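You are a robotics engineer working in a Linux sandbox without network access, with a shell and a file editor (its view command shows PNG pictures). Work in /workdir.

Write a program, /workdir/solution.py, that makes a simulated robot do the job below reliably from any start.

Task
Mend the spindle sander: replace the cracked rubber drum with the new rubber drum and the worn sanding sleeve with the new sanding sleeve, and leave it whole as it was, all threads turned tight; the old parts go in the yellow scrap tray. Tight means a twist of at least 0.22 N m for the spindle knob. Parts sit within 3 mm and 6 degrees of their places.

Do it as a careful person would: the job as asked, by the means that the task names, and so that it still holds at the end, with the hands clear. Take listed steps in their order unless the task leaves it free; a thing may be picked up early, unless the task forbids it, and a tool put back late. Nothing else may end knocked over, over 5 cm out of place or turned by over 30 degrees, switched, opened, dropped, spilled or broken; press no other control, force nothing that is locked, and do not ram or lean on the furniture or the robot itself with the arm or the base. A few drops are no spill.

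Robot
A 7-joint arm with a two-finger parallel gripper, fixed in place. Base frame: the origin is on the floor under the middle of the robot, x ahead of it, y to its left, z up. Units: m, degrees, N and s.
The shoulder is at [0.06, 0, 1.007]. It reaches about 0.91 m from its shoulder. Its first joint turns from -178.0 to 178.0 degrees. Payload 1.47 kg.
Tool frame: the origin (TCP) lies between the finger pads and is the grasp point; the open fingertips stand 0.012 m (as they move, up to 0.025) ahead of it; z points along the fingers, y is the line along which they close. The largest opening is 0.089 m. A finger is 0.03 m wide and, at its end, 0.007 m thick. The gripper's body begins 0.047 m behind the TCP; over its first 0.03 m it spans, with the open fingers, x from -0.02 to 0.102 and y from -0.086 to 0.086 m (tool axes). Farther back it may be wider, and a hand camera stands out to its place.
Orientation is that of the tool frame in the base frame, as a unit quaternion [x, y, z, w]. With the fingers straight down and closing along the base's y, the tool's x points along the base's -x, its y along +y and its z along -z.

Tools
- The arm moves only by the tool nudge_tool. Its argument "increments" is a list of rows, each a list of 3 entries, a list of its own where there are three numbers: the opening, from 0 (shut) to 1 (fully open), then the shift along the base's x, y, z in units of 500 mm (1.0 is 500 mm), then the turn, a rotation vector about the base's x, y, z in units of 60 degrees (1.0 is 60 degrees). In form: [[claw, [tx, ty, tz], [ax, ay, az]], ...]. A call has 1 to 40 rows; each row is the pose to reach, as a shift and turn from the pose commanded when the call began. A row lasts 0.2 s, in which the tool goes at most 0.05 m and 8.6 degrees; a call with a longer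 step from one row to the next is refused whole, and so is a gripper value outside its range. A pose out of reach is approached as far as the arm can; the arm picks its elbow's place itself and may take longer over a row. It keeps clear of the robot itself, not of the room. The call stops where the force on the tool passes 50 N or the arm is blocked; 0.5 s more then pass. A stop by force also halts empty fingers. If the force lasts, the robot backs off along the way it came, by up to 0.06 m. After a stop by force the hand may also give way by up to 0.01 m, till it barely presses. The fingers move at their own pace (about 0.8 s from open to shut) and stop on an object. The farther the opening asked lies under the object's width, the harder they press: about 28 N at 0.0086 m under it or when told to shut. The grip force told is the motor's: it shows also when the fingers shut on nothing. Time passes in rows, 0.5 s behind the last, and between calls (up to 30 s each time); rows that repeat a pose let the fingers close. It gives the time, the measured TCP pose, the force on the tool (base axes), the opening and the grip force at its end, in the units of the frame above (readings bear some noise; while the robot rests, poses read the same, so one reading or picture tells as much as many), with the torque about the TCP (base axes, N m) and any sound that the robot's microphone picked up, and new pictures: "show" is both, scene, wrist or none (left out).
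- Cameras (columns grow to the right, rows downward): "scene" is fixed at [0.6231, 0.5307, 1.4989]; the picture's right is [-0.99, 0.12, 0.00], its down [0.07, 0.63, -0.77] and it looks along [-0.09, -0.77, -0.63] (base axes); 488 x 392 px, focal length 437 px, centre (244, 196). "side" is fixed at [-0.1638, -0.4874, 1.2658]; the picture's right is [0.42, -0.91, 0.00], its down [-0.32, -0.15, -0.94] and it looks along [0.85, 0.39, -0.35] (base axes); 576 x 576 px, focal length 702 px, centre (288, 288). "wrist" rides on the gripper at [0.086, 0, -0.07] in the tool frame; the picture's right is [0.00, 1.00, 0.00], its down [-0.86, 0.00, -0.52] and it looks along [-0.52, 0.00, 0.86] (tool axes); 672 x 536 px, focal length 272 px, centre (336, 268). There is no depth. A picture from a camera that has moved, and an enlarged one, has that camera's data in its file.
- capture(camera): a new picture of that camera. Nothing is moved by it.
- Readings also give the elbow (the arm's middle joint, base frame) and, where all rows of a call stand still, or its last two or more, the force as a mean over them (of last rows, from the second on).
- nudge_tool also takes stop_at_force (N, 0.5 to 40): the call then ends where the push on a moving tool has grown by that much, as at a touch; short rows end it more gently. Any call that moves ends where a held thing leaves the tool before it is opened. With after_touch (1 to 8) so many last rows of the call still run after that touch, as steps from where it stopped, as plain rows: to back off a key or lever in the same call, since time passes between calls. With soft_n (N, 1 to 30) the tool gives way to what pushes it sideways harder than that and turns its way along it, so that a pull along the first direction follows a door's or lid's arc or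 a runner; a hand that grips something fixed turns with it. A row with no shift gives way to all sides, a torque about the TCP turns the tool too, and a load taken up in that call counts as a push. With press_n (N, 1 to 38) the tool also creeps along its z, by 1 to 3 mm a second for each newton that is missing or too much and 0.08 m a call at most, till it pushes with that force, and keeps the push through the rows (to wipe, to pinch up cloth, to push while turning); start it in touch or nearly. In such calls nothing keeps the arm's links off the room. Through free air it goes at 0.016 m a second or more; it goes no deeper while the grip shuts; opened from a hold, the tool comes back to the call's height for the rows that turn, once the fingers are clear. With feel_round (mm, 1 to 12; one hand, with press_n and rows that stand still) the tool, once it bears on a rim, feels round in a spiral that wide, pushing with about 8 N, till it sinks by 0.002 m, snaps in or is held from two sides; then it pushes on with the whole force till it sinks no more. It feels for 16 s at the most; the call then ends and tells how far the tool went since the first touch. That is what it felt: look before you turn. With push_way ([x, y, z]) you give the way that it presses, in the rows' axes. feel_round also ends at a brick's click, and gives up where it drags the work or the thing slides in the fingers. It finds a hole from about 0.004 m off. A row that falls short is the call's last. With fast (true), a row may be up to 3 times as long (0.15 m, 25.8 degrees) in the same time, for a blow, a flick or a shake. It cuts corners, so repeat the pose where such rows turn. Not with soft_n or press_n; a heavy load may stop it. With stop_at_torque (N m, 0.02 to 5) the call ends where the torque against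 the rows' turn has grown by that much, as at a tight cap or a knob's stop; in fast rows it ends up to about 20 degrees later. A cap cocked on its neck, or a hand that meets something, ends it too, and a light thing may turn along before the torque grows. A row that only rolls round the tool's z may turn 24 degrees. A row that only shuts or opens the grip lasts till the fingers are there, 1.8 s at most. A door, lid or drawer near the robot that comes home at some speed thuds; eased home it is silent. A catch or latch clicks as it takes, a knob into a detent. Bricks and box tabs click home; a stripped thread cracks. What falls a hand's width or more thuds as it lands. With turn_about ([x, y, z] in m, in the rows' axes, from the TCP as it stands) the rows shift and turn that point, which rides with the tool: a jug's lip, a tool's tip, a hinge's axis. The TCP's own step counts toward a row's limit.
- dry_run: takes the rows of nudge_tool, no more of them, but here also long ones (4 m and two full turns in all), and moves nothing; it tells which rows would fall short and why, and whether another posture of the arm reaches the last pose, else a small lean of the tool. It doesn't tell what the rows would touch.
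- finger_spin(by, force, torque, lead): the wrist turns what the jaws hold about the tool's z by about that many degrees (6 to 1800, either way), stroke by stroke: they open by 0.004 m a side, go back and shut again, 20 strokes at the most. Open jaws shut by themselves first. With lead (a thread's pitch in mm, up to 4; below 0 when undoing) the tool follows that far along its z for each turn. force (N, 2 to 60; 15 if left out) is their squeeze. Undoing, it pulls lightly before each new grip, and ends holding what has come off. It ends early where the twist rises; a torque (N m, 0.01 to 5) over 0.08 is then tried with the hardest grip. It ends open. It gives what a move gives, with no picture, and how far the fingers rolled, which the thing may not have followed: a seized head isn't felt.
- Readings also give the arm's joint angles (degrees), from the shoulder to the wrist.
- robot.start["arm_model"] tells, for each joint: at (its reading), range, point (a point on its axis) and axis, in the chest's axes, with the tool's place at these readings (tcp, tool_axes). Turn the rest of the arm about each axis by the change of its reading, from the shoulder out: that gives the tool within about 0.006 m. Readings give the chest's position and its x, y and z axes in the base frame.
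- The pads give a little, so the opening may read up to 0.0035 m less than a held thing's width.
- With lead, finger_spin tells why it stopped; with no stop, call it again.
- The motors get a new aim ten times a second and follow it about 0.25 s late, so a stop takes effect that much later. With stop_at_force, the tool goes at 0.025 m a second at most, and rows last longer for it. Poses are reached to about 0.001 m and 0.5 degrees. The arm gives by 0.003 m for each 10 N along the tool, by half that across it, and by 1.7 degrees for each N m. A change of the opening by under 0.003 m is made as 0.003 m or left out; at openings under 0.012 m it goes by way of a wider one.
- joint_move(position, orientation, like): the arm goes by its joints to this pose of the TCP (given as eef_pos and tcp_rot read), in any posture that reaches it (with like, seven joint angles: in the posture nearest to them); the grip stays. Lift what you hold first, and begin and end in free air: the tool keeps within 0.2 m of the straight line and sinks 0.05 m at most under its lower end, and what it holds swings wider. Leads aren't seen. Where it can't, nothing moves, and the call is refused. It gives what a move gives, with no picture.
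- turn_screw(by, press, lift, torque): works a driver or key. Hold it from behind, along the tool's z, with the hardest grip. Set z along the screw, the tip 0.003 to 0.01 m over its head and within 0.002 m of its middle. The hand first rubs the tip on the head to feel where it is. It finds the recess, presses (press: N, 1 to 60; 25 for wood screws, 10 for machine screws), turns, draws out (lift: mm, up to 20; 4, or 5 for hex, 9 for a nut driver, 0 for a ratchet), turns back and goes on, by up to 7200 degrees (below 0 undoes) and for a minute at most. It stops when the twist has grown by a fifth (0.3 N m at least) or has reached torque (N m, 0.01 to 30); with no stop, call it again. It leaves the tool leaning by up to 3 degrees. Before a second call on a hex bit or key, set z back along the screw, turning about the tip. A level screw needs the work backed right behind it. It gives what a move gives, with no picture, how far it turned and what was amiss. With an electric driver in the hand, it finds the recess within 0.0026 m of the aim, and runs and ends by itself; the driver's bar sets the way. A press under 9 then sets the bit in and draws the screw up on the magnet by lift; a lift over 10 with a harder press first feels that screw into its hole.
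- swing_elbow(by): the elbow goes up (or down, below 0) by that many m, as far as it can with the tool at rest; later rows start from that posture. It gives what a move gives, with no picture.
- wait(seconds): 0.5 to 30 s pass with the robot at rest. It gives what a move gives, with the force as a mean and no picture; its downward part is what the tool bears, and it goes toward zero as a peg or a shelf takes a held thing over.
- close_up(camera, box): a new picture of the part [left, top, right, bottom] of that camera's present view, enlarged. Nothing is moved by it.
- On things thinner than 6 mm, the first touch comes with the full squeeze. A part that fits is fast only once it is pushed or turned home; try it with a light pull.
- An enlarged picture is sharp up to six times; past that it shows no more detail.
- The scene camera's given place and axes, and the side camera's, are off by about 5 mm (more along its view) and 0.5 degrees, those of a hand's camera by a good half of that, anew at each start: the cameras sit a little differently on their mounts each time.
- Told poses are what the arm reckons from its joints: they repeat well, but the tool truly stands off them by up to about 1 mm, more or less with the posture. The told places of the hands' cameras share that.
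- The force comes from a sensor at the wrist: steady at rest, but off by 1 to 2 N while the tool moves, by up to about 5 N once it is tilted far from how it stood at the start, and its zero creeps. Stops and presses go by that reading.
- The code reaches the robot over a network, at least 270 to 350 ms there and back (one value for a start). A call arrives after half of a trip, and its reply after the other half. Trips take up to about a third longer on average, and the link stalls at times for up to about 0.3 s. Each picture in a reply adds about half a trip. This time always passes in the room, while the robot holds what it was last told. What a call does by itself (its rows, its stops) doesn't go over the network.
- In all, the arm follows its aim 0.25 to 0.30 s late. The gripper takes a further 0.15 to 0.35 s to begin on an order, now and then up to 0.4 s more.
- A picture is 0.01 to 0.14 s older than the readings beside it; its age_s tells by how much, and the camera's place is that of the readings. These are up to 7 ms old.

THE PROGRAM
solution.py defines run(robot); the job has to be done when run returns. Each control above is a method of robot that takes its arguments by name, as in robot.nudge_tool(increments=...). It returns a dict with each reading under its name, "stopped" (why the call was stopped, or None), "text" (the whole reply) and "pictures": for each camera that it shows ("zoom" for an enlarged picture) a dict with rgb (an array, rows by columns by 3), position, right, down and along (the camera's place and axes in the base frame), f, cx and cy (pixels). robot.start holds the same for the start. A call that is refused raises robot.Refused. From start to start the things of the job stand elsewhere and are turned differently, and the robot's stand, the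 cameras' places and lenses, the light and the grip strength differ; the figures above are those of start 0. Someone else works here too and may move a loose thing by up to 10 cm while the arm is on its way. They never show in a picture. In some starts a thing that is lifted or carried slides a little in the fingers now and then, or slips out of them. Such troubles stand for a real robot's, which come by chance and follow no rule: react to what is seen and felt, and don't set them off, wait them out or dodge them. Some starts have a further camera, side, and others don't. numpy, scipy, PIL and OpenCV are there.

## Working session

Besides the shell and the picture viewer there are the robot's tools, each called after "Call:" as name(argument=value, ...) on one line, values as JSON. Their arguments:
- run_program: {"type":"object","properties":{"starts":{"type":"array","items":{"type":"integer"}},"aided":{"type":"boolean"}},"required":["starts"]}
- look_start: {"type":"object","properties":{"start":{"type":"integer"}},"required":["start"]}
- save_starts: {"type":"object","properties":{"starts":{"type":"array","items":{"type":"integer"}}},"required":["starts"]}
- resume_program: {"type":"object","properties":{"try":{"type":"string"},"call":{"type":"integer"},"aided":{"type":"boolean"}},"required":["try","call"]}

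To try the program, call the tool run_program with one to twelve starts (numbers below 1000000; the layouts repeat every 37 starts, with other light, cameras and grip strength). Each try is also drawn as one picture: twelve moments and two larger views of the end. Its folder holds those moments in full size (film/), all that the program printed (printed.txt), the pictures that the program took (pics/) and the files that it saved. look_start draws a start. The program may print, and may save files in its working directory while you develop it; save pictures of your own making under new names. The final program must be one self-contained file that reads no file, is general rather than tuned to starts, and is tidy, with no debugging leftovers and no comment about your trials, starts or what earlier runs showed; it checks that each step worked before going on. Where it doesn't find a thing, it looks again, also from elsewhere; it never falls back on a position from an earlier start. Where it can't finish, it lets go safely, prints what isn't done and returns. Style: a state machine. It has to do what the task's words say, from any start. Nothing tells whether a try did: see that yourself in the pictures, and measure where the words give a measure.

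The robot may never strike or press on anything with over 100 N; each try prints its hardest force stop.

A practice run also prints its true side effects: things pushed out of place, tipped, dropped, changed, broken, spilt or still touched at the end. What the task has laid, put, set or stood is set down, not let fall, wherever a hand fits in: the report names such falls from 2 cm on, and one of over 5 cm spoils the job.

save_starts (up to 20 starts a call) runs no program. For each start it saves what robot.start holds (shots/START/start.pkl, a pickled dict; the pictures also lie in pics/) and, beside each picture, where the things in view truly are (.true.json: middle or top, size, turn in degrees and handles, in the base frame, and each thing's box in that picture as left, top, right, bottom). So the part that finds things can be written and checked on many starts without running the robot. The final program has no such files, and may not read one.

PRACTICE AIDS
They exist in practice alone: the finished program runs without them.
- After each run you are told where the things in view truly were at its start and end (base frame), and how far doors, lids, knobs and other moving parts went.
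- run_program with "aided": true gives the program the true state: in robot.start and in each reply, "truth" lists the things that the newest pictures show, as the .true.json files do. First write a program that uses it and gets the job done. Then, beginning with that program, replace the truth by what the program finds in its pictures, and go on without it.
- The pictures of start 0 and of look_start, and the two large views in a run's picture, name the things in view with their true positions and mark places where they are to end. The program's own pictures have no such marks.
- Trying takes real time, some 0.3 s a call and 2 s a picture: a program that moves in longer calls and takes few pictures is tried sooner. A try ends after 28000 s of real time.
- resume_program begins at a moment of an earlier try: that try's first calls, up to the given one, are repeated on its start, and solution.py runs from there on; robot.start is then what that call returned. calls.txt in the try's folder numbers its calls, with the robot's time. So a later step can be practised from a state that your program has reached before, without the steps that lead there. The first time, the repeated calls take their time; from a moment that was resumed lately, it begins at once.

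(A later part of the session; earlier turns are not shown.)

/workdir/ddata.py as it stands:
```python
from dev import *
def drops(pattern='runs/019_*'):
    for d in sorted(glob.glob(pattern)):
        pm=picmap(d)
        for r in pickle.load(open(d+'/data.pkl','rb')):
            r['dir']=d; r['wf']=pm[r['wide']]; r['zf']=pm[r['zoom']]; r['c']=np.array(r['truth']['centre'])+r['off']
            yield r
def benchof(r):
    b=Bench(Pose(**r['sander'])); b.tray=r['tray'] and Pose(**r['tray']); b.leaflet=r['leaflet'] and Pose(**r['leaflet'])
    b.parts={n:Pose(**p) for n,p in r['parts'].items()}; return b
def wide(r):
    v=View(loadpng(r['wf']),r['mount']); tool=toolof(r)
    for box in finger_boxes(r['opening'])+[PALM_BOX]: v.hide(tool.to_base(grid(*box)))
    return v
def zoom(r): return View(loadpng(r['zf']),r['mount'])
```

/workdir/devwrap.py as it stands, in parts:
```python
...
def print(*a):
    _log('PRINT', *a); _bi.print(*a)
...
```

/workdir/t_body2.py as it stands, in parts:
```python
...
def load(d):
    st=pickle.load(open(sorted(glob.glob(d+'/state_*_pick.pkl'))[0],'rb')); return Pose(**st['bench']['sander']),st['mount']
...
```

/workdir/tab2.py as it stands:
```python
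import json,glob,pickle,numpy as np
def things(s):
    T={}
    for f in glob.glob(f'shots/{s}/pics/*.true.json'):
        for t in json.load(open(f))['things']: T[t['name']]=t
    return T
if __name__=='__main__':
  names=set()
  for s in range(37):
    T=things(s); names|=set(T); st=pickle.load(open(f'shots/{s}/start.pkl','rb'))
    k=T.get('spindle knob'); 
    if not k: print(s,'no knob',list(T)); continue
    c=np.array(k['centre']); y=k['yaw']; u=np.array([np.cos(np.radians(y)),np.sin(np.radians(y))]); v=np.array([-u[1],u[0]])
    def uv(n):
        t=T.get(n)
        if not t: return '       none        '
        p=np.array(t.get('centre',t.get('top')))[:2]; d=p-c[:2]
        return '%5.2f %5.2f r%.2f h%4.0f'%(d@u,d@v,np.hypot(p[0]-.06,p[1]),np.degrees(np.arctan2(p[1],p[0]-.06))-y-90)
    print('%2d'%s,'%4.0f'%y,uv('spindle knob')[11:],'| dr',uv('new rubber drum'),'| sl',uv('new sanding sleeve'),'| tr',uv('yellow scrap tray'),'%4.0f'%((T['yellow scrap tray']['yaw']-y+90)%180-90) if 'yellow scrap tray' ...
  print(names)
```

```bash
cd /workdir && cat devwrap.py && cat lg.sh mkresume.py && cat t_drop.py && ls runs && nproc
```

```text
# ======================= development wrapper =======================
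import pickle as _pk, time as _tm, traceback as _tb, builtins as _bi
_LOG = open('log.txt', 'w')
def _log(*a): _bi.print(*a, file=_LOG, flush=True)
def print(*a):
    _log('PRINT', *a); _bi.print(*a)
class _G: off = np.zeros(3); state = ''; n = 0; truth = {}; k = 0; rep = None; t = 0
class _Proxy:
    def __init__(s, r): s._r = r; s.start = r.start; s.Refused = r.Refused; _truth(r.start)
    def __getattr__(s, name):
        f = getattr(s._r, name)
        def call(**kw):
            _G.n += 1
            if name == 'nudge_tool' and _G.rep: kw = _inject(kw)
            r = f(**kw); _truth(r)
            if 'eef_pos' in r:
                _G.t = r['time_s']
                inc = kw.get('increments'); o = {k: v for k, v in kw.items() if k not in ('increments', 'like', 'orientation', 'position')}
                tl = Tool(np.array(r['eef_pos']), Rot.from_quat(r['tcp_rot']))
                ex = [l for l in r['text'].split('\n') if not l.startswith(('time_s', 'eef_pos', 'tcp_rot', 'contact_force', 'ft_torque', 'opening', 'grip_force', 'joint angles', 'elbow', 'chest', 'mean force', 'stopped', 'truth', 'joints allow')) and l.strip()]
                _log(f"#{_G.n} {r['time_s']:.1f} {name[:6]} {len(inc) if inc else ''} {o or ''} p{r['eef_pos']} h{tl.heading:.0f} l{angle_between(tl.axes[2], -UP):.1f} F{r['contact_force']} Tz{r['ft_torque'][2]} op{r['opening']} g{r['grip_force']} j{[round(j) for j in r['joint angles']]}", ('STOP ' + r['stopped'][:150]) if r['stopped'] else '', ex or '')
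            else:
                for p in (r.get('pictures') or {}).values(): p['call'] = _G.n
                _log(f'#{_G.n} {name}', r['text'][:160].replace('\n', ' ') if name == 'dry_run' else '')
            return r
        return call
_DROP = dict(chance=0.0, most=0, left=None, rng=None, done=0, only=None)
def _inject(kw):
    arm, D = _G.rep.arm, _DROP
    if not arm.holding: D['left'] = None; return kw
    if D['rng'] is None: D['rng'] = np.random.default_rng(int(np.asarray(arm.start_view.rgb, np.int64).sum() + abs(arm.pose.position[0]) * 1e4))
    if D['left'] is None:
        tall = _G.rep.shape.height > 0.03
        go = D['rng'].random() < D['chance'] and D['done'] < D['most'] and (not D['only'] or _G.rep.name in D['only'])
        D['left'] = D['rng'].uniform(0.05, 0.33 if tall else 0.17) if go else np.inf
    rows, at = kw['increments'], np.zeros(3)
    for i, row in enumerate(rows):
        p = 0.5 * np.array(row[1]); D['left'] -= np.linalg.norm(p - at); at = p
        if D['left'] < 0:
            D['left'] = np.inf; D['done'] += 1; w = min(1.0, (_G.rep.shape.span(_G.rep.held) + 0.02) / FULL_OPENING)
            new = rows[:i] + [[w] + r[1:] for r in rows[i:i + 4]]
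            new += [new[-1]] * (i + 4 - len(new))
            _log('   INJECT drop', _G.rep.name, 'row', i); _G.injected = True
            return dict(kw, increments=new)
    return kw
_grips = Arm.grips
Arm.grips = lambda s: _grips(s) and not (s.holding and s.reply['opening'] > _G.rep.shape.span(_G.rep.held) + 0.008)
def _truth(r):
    for t in r.get('truth') or []:
        o = _G.truth.get(t['name']); _G.truth[t['name']] = t
        if o and (t['name'] in SHAPES or t['name'] in ('scrap tray', 'sander leaflet')) and 'centre' in t and _G.rep and (t['name'] != _G.rep.name or not _G.rep.arm.holding and _G.state in ('pick', 'search')) and (np.linalg.norm(np.subtract(o['centre'], t['centre'])) > 0.0025):
            _log('   MOVED', t['name'], o['centre'], '->', t['centre'], t.get('tilt'))
_vi = View.__init__
def _vinit(s, picture, mount=np.zeros(6)):
    _vi(s, picture, mount); s.call = picture.get('call', 0)
View.__init__ = _vinit
_match = match
def match(views, shape, guess, freedoms, allowed=None, keep=3):
    import sys
    t = _tm.process_time(); m = _match(views, shape, guess, freedoms, allowed, keep); t = _tm.process_time() - t
    who = sys._getframe(1).f_code.co_name
    name = next((n for n in SHAPES if SHAPES[n] is getattr(shape, 'shape', shape)), 'scrap tray' if shape is TRAY else 'sander leaflet' if shape is LEAFLET else 'plate' if shape is PLATE else 'insert')
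    if m.pose is None: return m
    _G.k += 1
    tr = _G.truth.get(name); o = ''
    if tr and 'centre' in tr: o = f"err{((m.pose.centre - tr['centre']) * 1000).round(1)} truetilt {tr.get('tilt')}"
    if who == 'measure_held' and tr:
        a = _G.rep.arm.pose; o += f" TRUEHELD{(a.axes @ (np.array(tr['centre']) + _G.off - a.position) * 1000).round(1)} held{(_G.rep.held.centre * 1000).round(1)} meas{(a.relate(m.pose).centre * 1000).round(1)}"
    _log(f"   M{_G.k} v{[v.call for v in views]} {who} {name} s{m.score:.2f} c{views[0].colour_score(shape, m.pose.stacked())[0]:.2f} at{m.pose.centre.round(4)} d{((m.pose.centre - guess.centre) * 1000).round(1)} tilt{m.pose.tilt:.1f} dt{angle_between(m.pose.axis, guess.axis):.1f} spin{m.pose.spin:.0f} {o} {t:.1f}s")
    v = views[0]; im = (255 * (v.rgb / 255.) ** 0.6).astype(np.uint8).copy(); im[v.free == 0] //= 2
    for pts, vis in shape.outline(m.pose.stacked(), v.eye):
        for (x, y), k in zip(v.project(pts)[0], vis[0]):
            if k and abs(x) < 3000 and abs(y) < 3000: cv2.circle(im, (int(x * 16), int(y * 16)), 18, (0, 255, 0), -1, cv2.LINE_AA, 4)
    cv2.putText(im, f'M{_G.k} #{v.call} {who} {m.score:.2f}', (5, 525), 0, 0.7, (255, 255, 0), 2)
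    if who not in ('insert_rim', 'unchanged_score') and (m.score > 0.2 or who.startswith('measure')): cv2.imwrite(f'm{_G.k:03d}.jpg', im[..., ::-1], [1, 80])
    _REC.append(dict(k=_G.k, who=who, name=name, calls=[v.call for v in views], guess=vars(guess), pose=vars(m.pose), score=m.score, truth=tr,
                     mount=_G.rep.arm.mount, tool=(_G.rep.arm.pose.position, _G.rep.arm.pose.turn.as_quat()), opening=_G.rep.arm.reply['opening']))
    return m
_REC = []
_sightings = sightings
def sightings(view, bench, name, near, reach, tilts):
    t = _tm.process_time(); f = _sightings(view, bench, name, near, reach, tilts); t = _tm.process_time() - t
    tr = _G.truth.get(name)
    _log(f"   SIGHT v{view.call} {name}", [(round(m.score, 2), m.pose.centre.round(3).tolist(), round(m.pose.tilt)) for m in f[:4]], 'true', tr and (tr.get('centre'), tr.get('tilt')), f'{t:.1f}s')
    return f
def _timed(name):
    f = getattr(Planner, name); depth = [0]
    def g(self, *a, **k):
        t = _tm.process_time(); _G.depth = getattr(_G, 'depth', 0) + 1
        try: c = f(self, *a, **k)
        finally: _G.depth -= 1
        if not _G.depth: _log(f"   PLAN {name} cost{c.cost:.2f}", c and f"at{c.pose.centre.round(3)} tilt{c.pose.tilt:.0f} roll{self.arm.roll(c.tool):.0f} lean{angle_between(c.tool.axes[2], -UP) * np.sign(c.tool.axes[0][2] + 1e-6):.0f}", f'{_tm.process_time() - t:.1f}s')
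        return c
    setattr(Planner, name, g)
_timed('grip'); _timed('set_down')
_cal = calibrate
def calibrate(views, centre):
    m, c = _cal(views, centre); k = _G.truth.get('spindle knob')
    _log('   CAL', (m[:3] * 1000).round(2), np.degrees(m[3:]).round(2), c.round(5), ((c - at_height(k['centre'], 0.824)) * 1000).round(2) if k else '')
    if k: _G.off = c - at_height(k['centre'], 0.824)
    return m, c
def _trace(name):
    f = getattr(Repair, name)
    def g(self):
        _G.state = name
        _log(f'== {name.upper()} {self.name} t={_G.t} next call {_G.n + 1}')
        _pk.dump(dict(state=name, insert=self.insert, bench=None if self.bench is None else {k: (vars(v) if isinstance(v, Pose) else {a: vars(b) for a, b in v.items()} if isinstance(v, dict) else v) for k, v in vars(self.bench).items()},
                      left=len(self.steps), held=self.held and vars(self.held), seen=self.seen and vars(self.seen), holding=self.arm.holding, opening=self.arm.opening, mount=self.arm.mount, last_seen=self.last_seen, false_leads=self.false_leads, inspected=self.inspected, steps=[(n, g.name) for n, g in self.steps], off=_G.off,
                      start_pose=(self.arm.start_pose.position, self.arm.start_pose.turn.as_quat())),
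                 open(f'state_{_G.n:04d}_{name}.pkl', 'wb'))
        return f(self)
    setattr(Repair, name, g)
for _s in State:
    if _s is not State.END: _trace(_s.name.lower())
_RESUME = None
def _restore(robot):
    import base64, zlib
    st = _pk.loads(zlib.decompress(base64.b64decode(_RESUME))); pr = _Proxy(robot)
    w = dict(st['wrist'], rgb=np.zeros((536, 672, 3), np.uint8))
    pr.start = {**robot.start, **st['start'], 'pictures': {'wrist': w}}
    if 'eef_pos' not in pr.start: pr.start.update({k: v for k, v in robot.wait(seconds=0.5).items() if k != 'pictures'})
    rep = Repair(pr); arm = rep.arm
    if 'start_pose' in st: arm.start_pose = Tool(st['start_pose'][0], Rot.from_quat(st['start_pose'][1]))
    else:
        v = arm.start_view; R = v.told_axes @ np.column_stack([[0, 1, 0], [-0.857, 0, -0.515], [-0.515, 0, 0.857]]).T
        arm.start_pose = Tool(v.told_eye - R @ np.array([0.086, 0, -0.07]), Rot.from_matrix(R))
    b = st['bench']; rep.insert = st['insert']; rep.bench = Bench(Pose(**b['sander']))
    rep.bench.leaflet = b['leaflet'] and Pose(**b['leaflet']); rep.bench.tray = b['tray'] and Pose(**b['tray'])
    rep.bench.parts = {k: Pose(**v) for k, v in b['parts'].items()}
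    rep.planner = Planner(arm, rep.bench); rep.steps = [(n, Goal[g]) for n, g in st['steps']]
    rep.held = st['held'] and Pose(**st['held']); rep.seen = st.get('seen') and Pose(**st['seen'])
    arm.holding, arm.opening, arm.mount = st['holding'], st['opening'], st['mount']
    rep.last_seen, rep.false_leads, rep.inspected = st['last_seen'], st['false_leads'], st['inspected']; _G.off = st.get('off', np.zeros(3)); _G.n = st['call']
    return rep, State[st['state'].upper()]
def _main(rep, state):
    rep.run(state)
def run(robot):
    t = _tm.process_time()
    try:
        _G.rep, state = _restore(robot) if _RESUME else (Repair(_Proxy(robot)), State.LOCATE)
        _main(_G.rep, state)
    except Exception:
        print(_tb.format_exc()[-1500:])
    _log('END', _G.t, 'cpu', _tm.process_time() - t); _pk.dump(_REC, open('rec.pkl', 'wb'))
#!/bin/bash
# lg.sh dir from to : compact log between two patterns
grep -v "find_part\|insert_rim\|find_tray" $1/log.txt | awk "/$2/,/$3/" | sed 's/ j\[[^]]*\]//; s/truetilt/tt/; s/stopped in row/row/; s/the force on the tool changed by as much as was asked.*/touch/; s/ [0-9.]*s$//' | cut -c1-${4:-210}
# mkresume.py RUN_DIR CALL [extra.py] : dev build that continues from a state snapshot
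import sys,glob,pickle,base64,subprocess,re,zlib,numpy as np
d,call=sys.argv[1],int(sys.argv[2])
subprocess.run(['./build.sh','dev'])
fs=sorted((int(re.search(r'state_(\d+)',f).group(1)),__import__('os').path.getmtime(f),f) for f in glob.glob(d+'/state_*.pkl'))
f=[x for x in fs if x[0]<=call][-1][2]; print(f)
st=pickle.load(open(f,'rb'))
import json
sp=pickle.load(open(f"shots/{int(d.split('start')[-1])%37}/start.pkl",'rb'))
w=json.load(open(d+'/pics/000_wrist.json')); 
st['wrist']={k:w[k] for k in ('position','right','down','along','f','cx','cy')}
st['start']={k:sp[k] for k in ('arm_model','chest position')}
st['call']=call
blob=base64.b64encode(zlib.compress(pickle.dumps(st))).decode()
open('solution.py','a').write(f'\n_RESUME = {blob!r}\n'+(open(sys.argv[3]).read() if len(sys.argv)>3 else ''))
from ddata import *
import time,sys
from multiprocessing import Pool
def one(r):
    n=r['name']; b=benchof(r); b.parts.pop(n,None); t=r['truth']
    if level_gap(r['c'],b.sander.centre)<0.012: return None
    w=wide(r); z=zoom(r); t0=time.process_time()
    S=sightings(w,b,n,r['point'],0.2,(0.0,) if SHAPES[n].lobe else (0.0,90.0)); t1=time.process_time()
    k=next((i for i,m in enumerate(S) if np.linalg.norm(w.project(m.pose.centre)-w.project(r['c']))*w.pixel_size(r['c'])<0.016),-1)
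    p=S[k].pose.centre if k>=0 else r['c']
    sc=[measure_fallen(z,b,n,p)]
    m=max(sc); t2=time.process_time()
    im=np.zeros((9,9,3),np.uint8)
    cv2.putText(im,f"{r['dir'][-2:]} {r['zoom']} {t['tilt']} s{m.score:.2f}",(3,14),0,0.5,(255,255,0),1)
    return (f"{n[:12]:12} {r['dir'][-2:]} #{r['zoom']:3} tt{t['tilt']:3} rank{k:2}/{len(S):2} w{S[k].score if k>=0 else 0:.2f} other{max([x.score for i,x in enumerate(S) if i!=k],default=0):.2f} close {' '.join(f'{x.score:.2f}' for x in sc)} tilt{m.pose.tilt if m.pose else -1:.0f} err{((m.pose.centre-r['c'])*1000).round().astype(int) if m.pose else ''} {t1-t0:.0f}+{t2-t1:.0f}s",im,m.pose and vars(m.pose),m.score)
if __name__=='__main__':
    cv2.setNumThreads(1)
    R=[r for r in drops() if (r['truth']['tilt']%180>5 or r['dir'][-2:] in ('13','15') or r['name']==KNOB) and (len(sys.argv)<2 or sys.argv[1] in r['name'])]
    with Pool(2) as P: O=P.map(one,R,1)
    for o in sorted(o[0] for o in O if o): print(o)
    pickle.dump([(r,o) for r,o in zip(R,O) if o],open('v/drop.pkl','wb'))
003_start0
004_start0
005_start0
006_start0
007_start0
008_start0
009_start0
010_start0
011_start0
012_start0
013_start0
014_start1
014_start2
014_start23
014_start3
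014_start32
014_start34
014_start6
014_start7
015_start0
015_start1
015_start20
015_start34
016_start1
016_start10
016_start11
016_start12
016_start2
016_start3
016_start4
016_start5
016_start6
016_start7
016_start8
016_start9
017_start2
018_start2
019_start13
019_start14
019_start15
019_start16
019_start17
019_start18
019_start19
019_start21
019_start22
019_start24
019_start25
019_start26
020_start1
020_start20
020_start27
020_start28
020_start32
020_start34
021_start2
021_start27
021_start3
021_start34
021_start4
021_start5
021_start6
021_start7
2
```

```bash
cd /workdir && cat t_plan.py t_plan2.py t_p3.py; cat ddata.py
```

```text
# offline check of the planner on all layouts with a kinematic stand-in for the arm
from dev import *
from tab2 import things
import time,sys,os
class R:
    Refused=KeyError
    def dry_run(increments): return {'text':''}
def setup(s):
    T=things(s); R.start=pickle.load(open(f'shots/{s}/start.pkl','rb')); rep=Repair(R); arm=rep.arm
    k=T['spindle knob']; b=rep.bench=Bench(Pose(at_height(k['centre'],.824),spin=k['yaw'])); pl=rep.planner=Planner(arm,b)
    b.tray=Pose(at_height(T['yellow scrap tray']['top'],.77),spin=T['yellow scrap tray']['yaw'])
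    f=f'shots/{s}/leaf.pkl'
    if not os.path.exists(f):
        best=Match()
        for c in ('side','scene','wrist'):
            v=View(R.start['pictures'][c]); sd=b.sander
            m=match([v],LEAFLET,Pose(sd.offset(0,.18,.048),spin=sd.spin),[Freedom(.3,.008,shift=level(sd.spin)),Freedom(.08,.008,shift=level(sd.spin+90))]+spinning(14,2),keep=4); best=max(best,m)
        pickle.dump(vars(best.pose),open(f,'wb'))
    b.leaflet=Pose(**pickle.load(open(f,'rb')))
    for n in (NEW_DRUM,NEW_SLEEVE): b.parts[n]=b.resting(n,np.array(T[n]['centre']))
    az=arm.azimuth(b.sander.centre); arm.pose=arm.aim=Tool.facing(b.sander.offset(0,-.05,.25),az+90); arm.reply=dict(arm.reply); arm.reply['joint angles']=[0]*7
    return rep
def step(rep,always=False):
    arm,b,pl=rep.arm,rep.bench,rep.planner; o=''
    def go(t,load=None):
        w=pl.way(t,load); arm.pose=arm.aim=t
    def lean(t): return angle_between(t.axes[2],-UP)*np.sign(t.axes[0][2]+1e-6)
    n=rep.name; p=b.parts[n]; t=time.time(); c=rep.choose(pl.grip(n,p,rep.goal),'grip'); t1=time.time()-t
    go(pl.hover(n,c)); rep.held=pl.holding(n,c); b.parts.pop(n); arm.opening=rep.shape.span(rep.held)-rep.shape.squeeze
    arm.pose=arm.aim=c.tool; arm.pose=arm.aim=pl.hover(n,Choice(0,rep.carried,c.tool),rep.held); over=arm.overreach(arm.pose)
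    t=time.time(); d=rep.choose(pl.set_down(n,rep.held,rep.goal),'set down'); t2=time.time()-t
    go(pl.hover(n,d,rep.held),rep.shape.surface(rep.held)); tg=b.parts[n]=d.pose; arm.opening=rep.shape.span(rep.held)+SPARE_OPENING; arm.pose=arm.aim=pl.hover(n,d)
    e=tg.centre-b.sander.centre
    if always or abs(lean(c.tool))>1 or c.cost>.5 or over>0 or max(t1,t2)>1.5: o+=f' | {n[:8]} r{arm.roll(c.tool):.0f} l{lean(c.tool):.0f}{"E" if by_ends(rep.held) else ""}>l{lean(d.tool):.0f} t{tg.tilt:.0f} c{c.cost:.2f},{d.cost:.2f} {t1:.1f}s'+(f' o{over:.3f}' if over>0 else '')
    if rep.goal is Goal.ASIDE or not(b.on_spindle(tg) or b.in_tray(tg)): o+=f' ({e@level(b.sander.spin):.2f},{e@level(b.sander.spin+90):.2f})'
    if (rep.goal is Goal.ASIDE and tg.tilt<10) or b.on_spindle(tg) or b.in_tray(tg): rep.steps.pop(0)
    return o
if __name__=='__main__':
  for s in ([int(a) for a in sys.argv[1:]] or range(37)):
    rep=setup(s); o=f'{s:2d}'; t0=time.time()
    try:
      for i in range(20):
        if rep.steps: o+=step(rep)
    except Setback as e: o+=f' FAIL {rep.name} {e}'
    print(o,f'{time.time()-t0:.1f}s',flush=True)
from t_plan import *
from ddata import benchof
from multiprocessing import Pool
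D=pickle.load(open('v/drop.pkl','rb')); best={}
for r,o in D:
    k=(r['name'],r['dir'])
    if o[2] and np.linalg.norm(o[2]['centre']-r['c'])<0.008 and (k not in best or o[3]>best[k][1][3]): best[k]=(r,o)
def one(k):
    r,o=best[k]; n=r['name']; s=int(r['dir'].split('start')[1]); p=Pose(**o[2])
    if p.tilt<5: return ''
    rep=setup(s); b=benchof(r); rep.bench=b; rep.planner=Planner(rep.arm,b); b.parts[n]=p
    rep.steps=[next(x for x in STEPS if x[0]==n)]; e=p.centre-b.sander.centre
    out=f"{n[:10]} {s} t{p.tilt:.0f} ({e@level(b.sander.spin):.2f},{e@level(b.sander.spin+90):.2f},{e[2]:.2f}) ax{wrap(heading_of(p.axis)-rep.arm.azimuth(p.centre)):.0f} d{level_gap(p.centre,rep.arm.shoulder):.2f} {'TRAY' if b.in_tray(p) else ''}"; t0=time.time()
    try:
        for i in range(6):
            if rep.steps: out+=step(rep,True).replace(n[:8],'')
    except Setback as e: out+=f' FAIL {e}'
    return out+(' UNDONE' if rep.steps else '')+'\n'
if __name__=='__main__':
    with Pool(2) as P:
        for o in P.imap(one,[k for k in sorted(best) if len(sys.argv)<2 or sys.argv[1] in k[0]]): print(o,end='',flush=True)
from t_plan2 import *
for k in sorted(best):
    r,o=best[k]; n=r['name']; s=int(r['dir'].split('start')[1]); p=Pose(**o[2])
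    if (n[:10],s) not in [('cracked ru',16),('cracked ru',19),('cracked ru',22),('new sandin',21),('new sandin',24),('spindle kn',16),('spindle kn',26),('spindle sp',19),('cracked ru',13),('worn sandi',21)]: continue
    rep=setup(s); b=benchof(r); rep.bench=b; pl=rep.planner=Planner(rep.arm,b); b.parts[n]=p; arm=rep.arm; e=p.centre-b.sander.centre
    print(n,s,f"({e@level(b.sander.spin):.3f},{e@level(b.sander.spin+90):.3f}) axis-from-u {wrap(heading_of(p.axis)-b.sander.spin):.0f} tilt {p.tilt:.0f}")
    blocks=b.blocks([n]); names=['bench','body','foot','wall','leaf','spindle']+['tray']*4+[x for x in b.parts if x!=n]; res=[]
    for c in pl._grips(n,p,pl.LEANS):
        ab=pl.hover(n,c)
        if not(arm.reaches(c.tool) and arm.reaches(ab)): continue
        hp=hand_points(SHAPES[n].span(c.tool.relate(p))+SPARE_OPENING); hand=c.tool.to_base(hp)
        d=np.array([np.min([k.distance(hand+sh*(ab.position-c.tool.position)) for sh in (0,.5,1)],axis=0)<0.1*k.room for k in blocks])
        res.append((d.any(0).sum(),round(arm.roll(c.tool)),round(angle_between(c.tool.axes[2],-UP)),by_ends(c.tool.relate(p)),[(names[i],int(x.sum()),hp[x][:,2].max().round(3).item()) for i,x in enumerate(d) if x.any()]))
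    for x in sorted(res)[:3]: print('    ',x)
from dev import *
def drops(pattern='runs/019_*'):
    for d in sorted(glob.glob(pattern)):
        pm=picmap(d)
        for r in pickle.load(open(d+'/data.pkl','rb')):
            r['dir']=d; r['wf']=pm[r['wide']]; r['zf']=pm[r['zoom']]; r['c']=np.array(r['truth']['centre'])+r['off']
            yield r
def benchof(r):
    b=Bench(Pose(**r['sander'])); b.tray=r['tray'] and Pose(**r['tray']); b.leaflet=r['leaflet'] and Pose(**r['leaflet'])
    b.parts={n:Pose(**p) for n,p in r['parts'].items()}; return b
def wide(r):
    v=View(loadpng(r['wf']),r['mount']); tool=toolof(r)
    for box in finger_boxes(r['opening'])+[PALM_BOX]: v.hide(tool.to_base(grid(*box)))
    return v
def zoom(r): return View(loadpng(r['zf']),r['mount'])
```

View /workdir/start0/pics/000_scene.png

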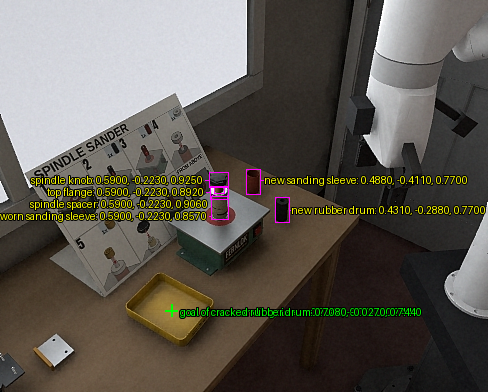

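```bash
cd /workdir && OMP_NUM_THREADS=1 python3 - <<'E'
from ddata import *
import collections
C=collections.defaultdict(list)
seen=set()
for r in drops():
    k=(r['name'],r['dir'],r['truth']['tilt'],tuple(np.round(r['c'],2)))
    if k in seen: continue
    seen.add(k); C[r['name']].append(r['truth']['tilt'])
for k,v in C.items(): print(k,sorted(v))
E
grep -c dry_run runs/021_*/log.txt runs/020_*/log.txt; grep dry_run runs/021_start5/log.txt | sed 's/#[0-9]* //; s/[0-9.-]\+/N/g' | sort | uniq -c | sort -rn | head -8
```

```text
spindle knob [0, 0, 0, 0, 39, 180, 180, 180, 180]
spindle spacer [0, 0, 0, 0, 0, 0, 0, 0, 0, 0, 90, 90, 90]
top flange [0, 0, 0, 0, 0, 0, 0, 0, 0, 0, 0, 180, 180, 180]
worn sanding sleeve [0, 0, 0, 0, 0, 0, 13, 64, 90, 90, 90, 90, 114, 120, 141]
cracked rubber drum [0, 0, 0, 0, 0, 0, 0, 90, 90, 90, 90, 90, 90, 90, 91, 102]
new rubber drum [0, 0, 0, 0, 90, 90, 90, 90, 90, 90]
new sanding sleeve [0, 0, 0, 0, 0, 90, 90, 90, 90, 90, 90]
runs/021_start2/log.txt:0
runs/021_start27/log.txt:0
runs/021_start3/log.txt:0
runs/021_start34/log.txt:187
runs/021_start4/log.txt:262
runs/021_start5/log.txt:2087
runs/021_start6/log.txt:10
runs/021_start7/log.txt:764
runs/020_start1/log.txt:33
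runs/020_start20/log.txt:73
runs/020_start27/log.txt:72
runs/020_start28/log.txt:63
runs/020_start32/log.txt:67
runs/020_start34/log.txt:0
   1797 dry_run every row is in reach
     99 dry_run would fall short: row N, N, N, N (row N: joint N at its end (N is at the shoulder); short by N m and N degrees; another posture of the arm reaches t
     65 dry_run would fall short: row N, N, N (row N: joint N, N at its end (N is at the shoulder); short by N m and N degrees; another posture of the arm reaches th
     61 dry_run would fall short: row N, N, N, N, N (row N: joint N at its end (N is at the shoulder); short by N m and N degrees; another posture of the arm reach
     32 dry_run would fall short: row N, N (row N: joint N, N at its end (N is at the shoulder); short by N m and N degrees; another posture of the arm reaches the la
     17 dry_run would fall short: row N, N, N (row N: joint N at its end (N is at the shoulder); short by N m and N degrees; another posture of the arm reaches the l
      8 dry_run would fall short: row N, N, N, N, N, N, N (row N: joint N at its end (N is at the shoulder); short by N m and N degrees; another posture of the a
      6 dry_run would fall short: row N, N, N, N, N, N (row N: joint N at its end (N is at the shoulder); short by N m and N degrees; another posture of the arm r
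```

```bash
cd /workdir && python3 - <<'E'
import pickle
s=pickle.load(open('shots/0/start.pkl','rb'))
m=s['arm_model']
for k,v in m.items(): print(k,v)
E
grep dry_run runs/021_start5/log.txt | sed -n '5p;50p;500p;900p' | cut -c1-250; sed -n '1,3p' runs/021_start5/calls.txt | cut -c1-300; grep dry_run runs/021_start5/calls.txt | head -2 | cut -c1-400
```

```text
at [80.89, -42.12, -40.93, 112.49, -26.56, 100.65, -137.13]
range [[-175.0, 175.0], [-116.0, 118.0], [-175.0, 175.0], [-3.0, 181.0], [-175.0, 175.0], [-95.0, 178.0], [-175.0, 175.0]]
point [[0.06, 0.0, 0.0], [0.06, 0.0, 0.0], [0.0289, -0.194, 0.2173], [0.0675, -0.1704, 0.2439], [0.3284, 0.0245, 0.3753], [0.3284, 0.0245, 0.3753], [0.3841, 0.0762, 0.2782]]
axis [[0.0, 0.0, 1.0], [-0.9874, 0.1583, 0.0], [-0.1062, -0.6623, 0.7417], [-0.6691, 0.5994, 0.4394], [0.7203, 0.6687, 0.1845], [-0.6804, 0.7329, -0.0001], [-0.0002, -0.0003, -1.0]]
slides [False, False, False, False, False, False, False]
tcp [0.384, 0.0761, 0.1284]
tool_axes [[-1.0, 0.0, 0.0002], [0.0, 1.0, -0.0003], [-0.0002, -0.0003, -1.0]]
#78 dry_run would fall short: row 10, 11, 12, 13 (row 10: joint 7 at its end (1 is at the shoulder); short by 0.001 m and 36.0 degrees; another posture of the arm reaches t
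#123 dry_run every row is in reach
#584 dry_run every row is in reach
#1130 dry_run would fall short: row 10, 11 (row 10: joint 2, 7 at its end (1 is at the shoulder); short by 0.003 m and 56.0 degrees; another posture of the arm reaches the la
1 4.1 s joint_move
2 4.4 s capture
3 5.0 s close_up
74 341.4 s dry_run
75 341.8 s dry_run
```

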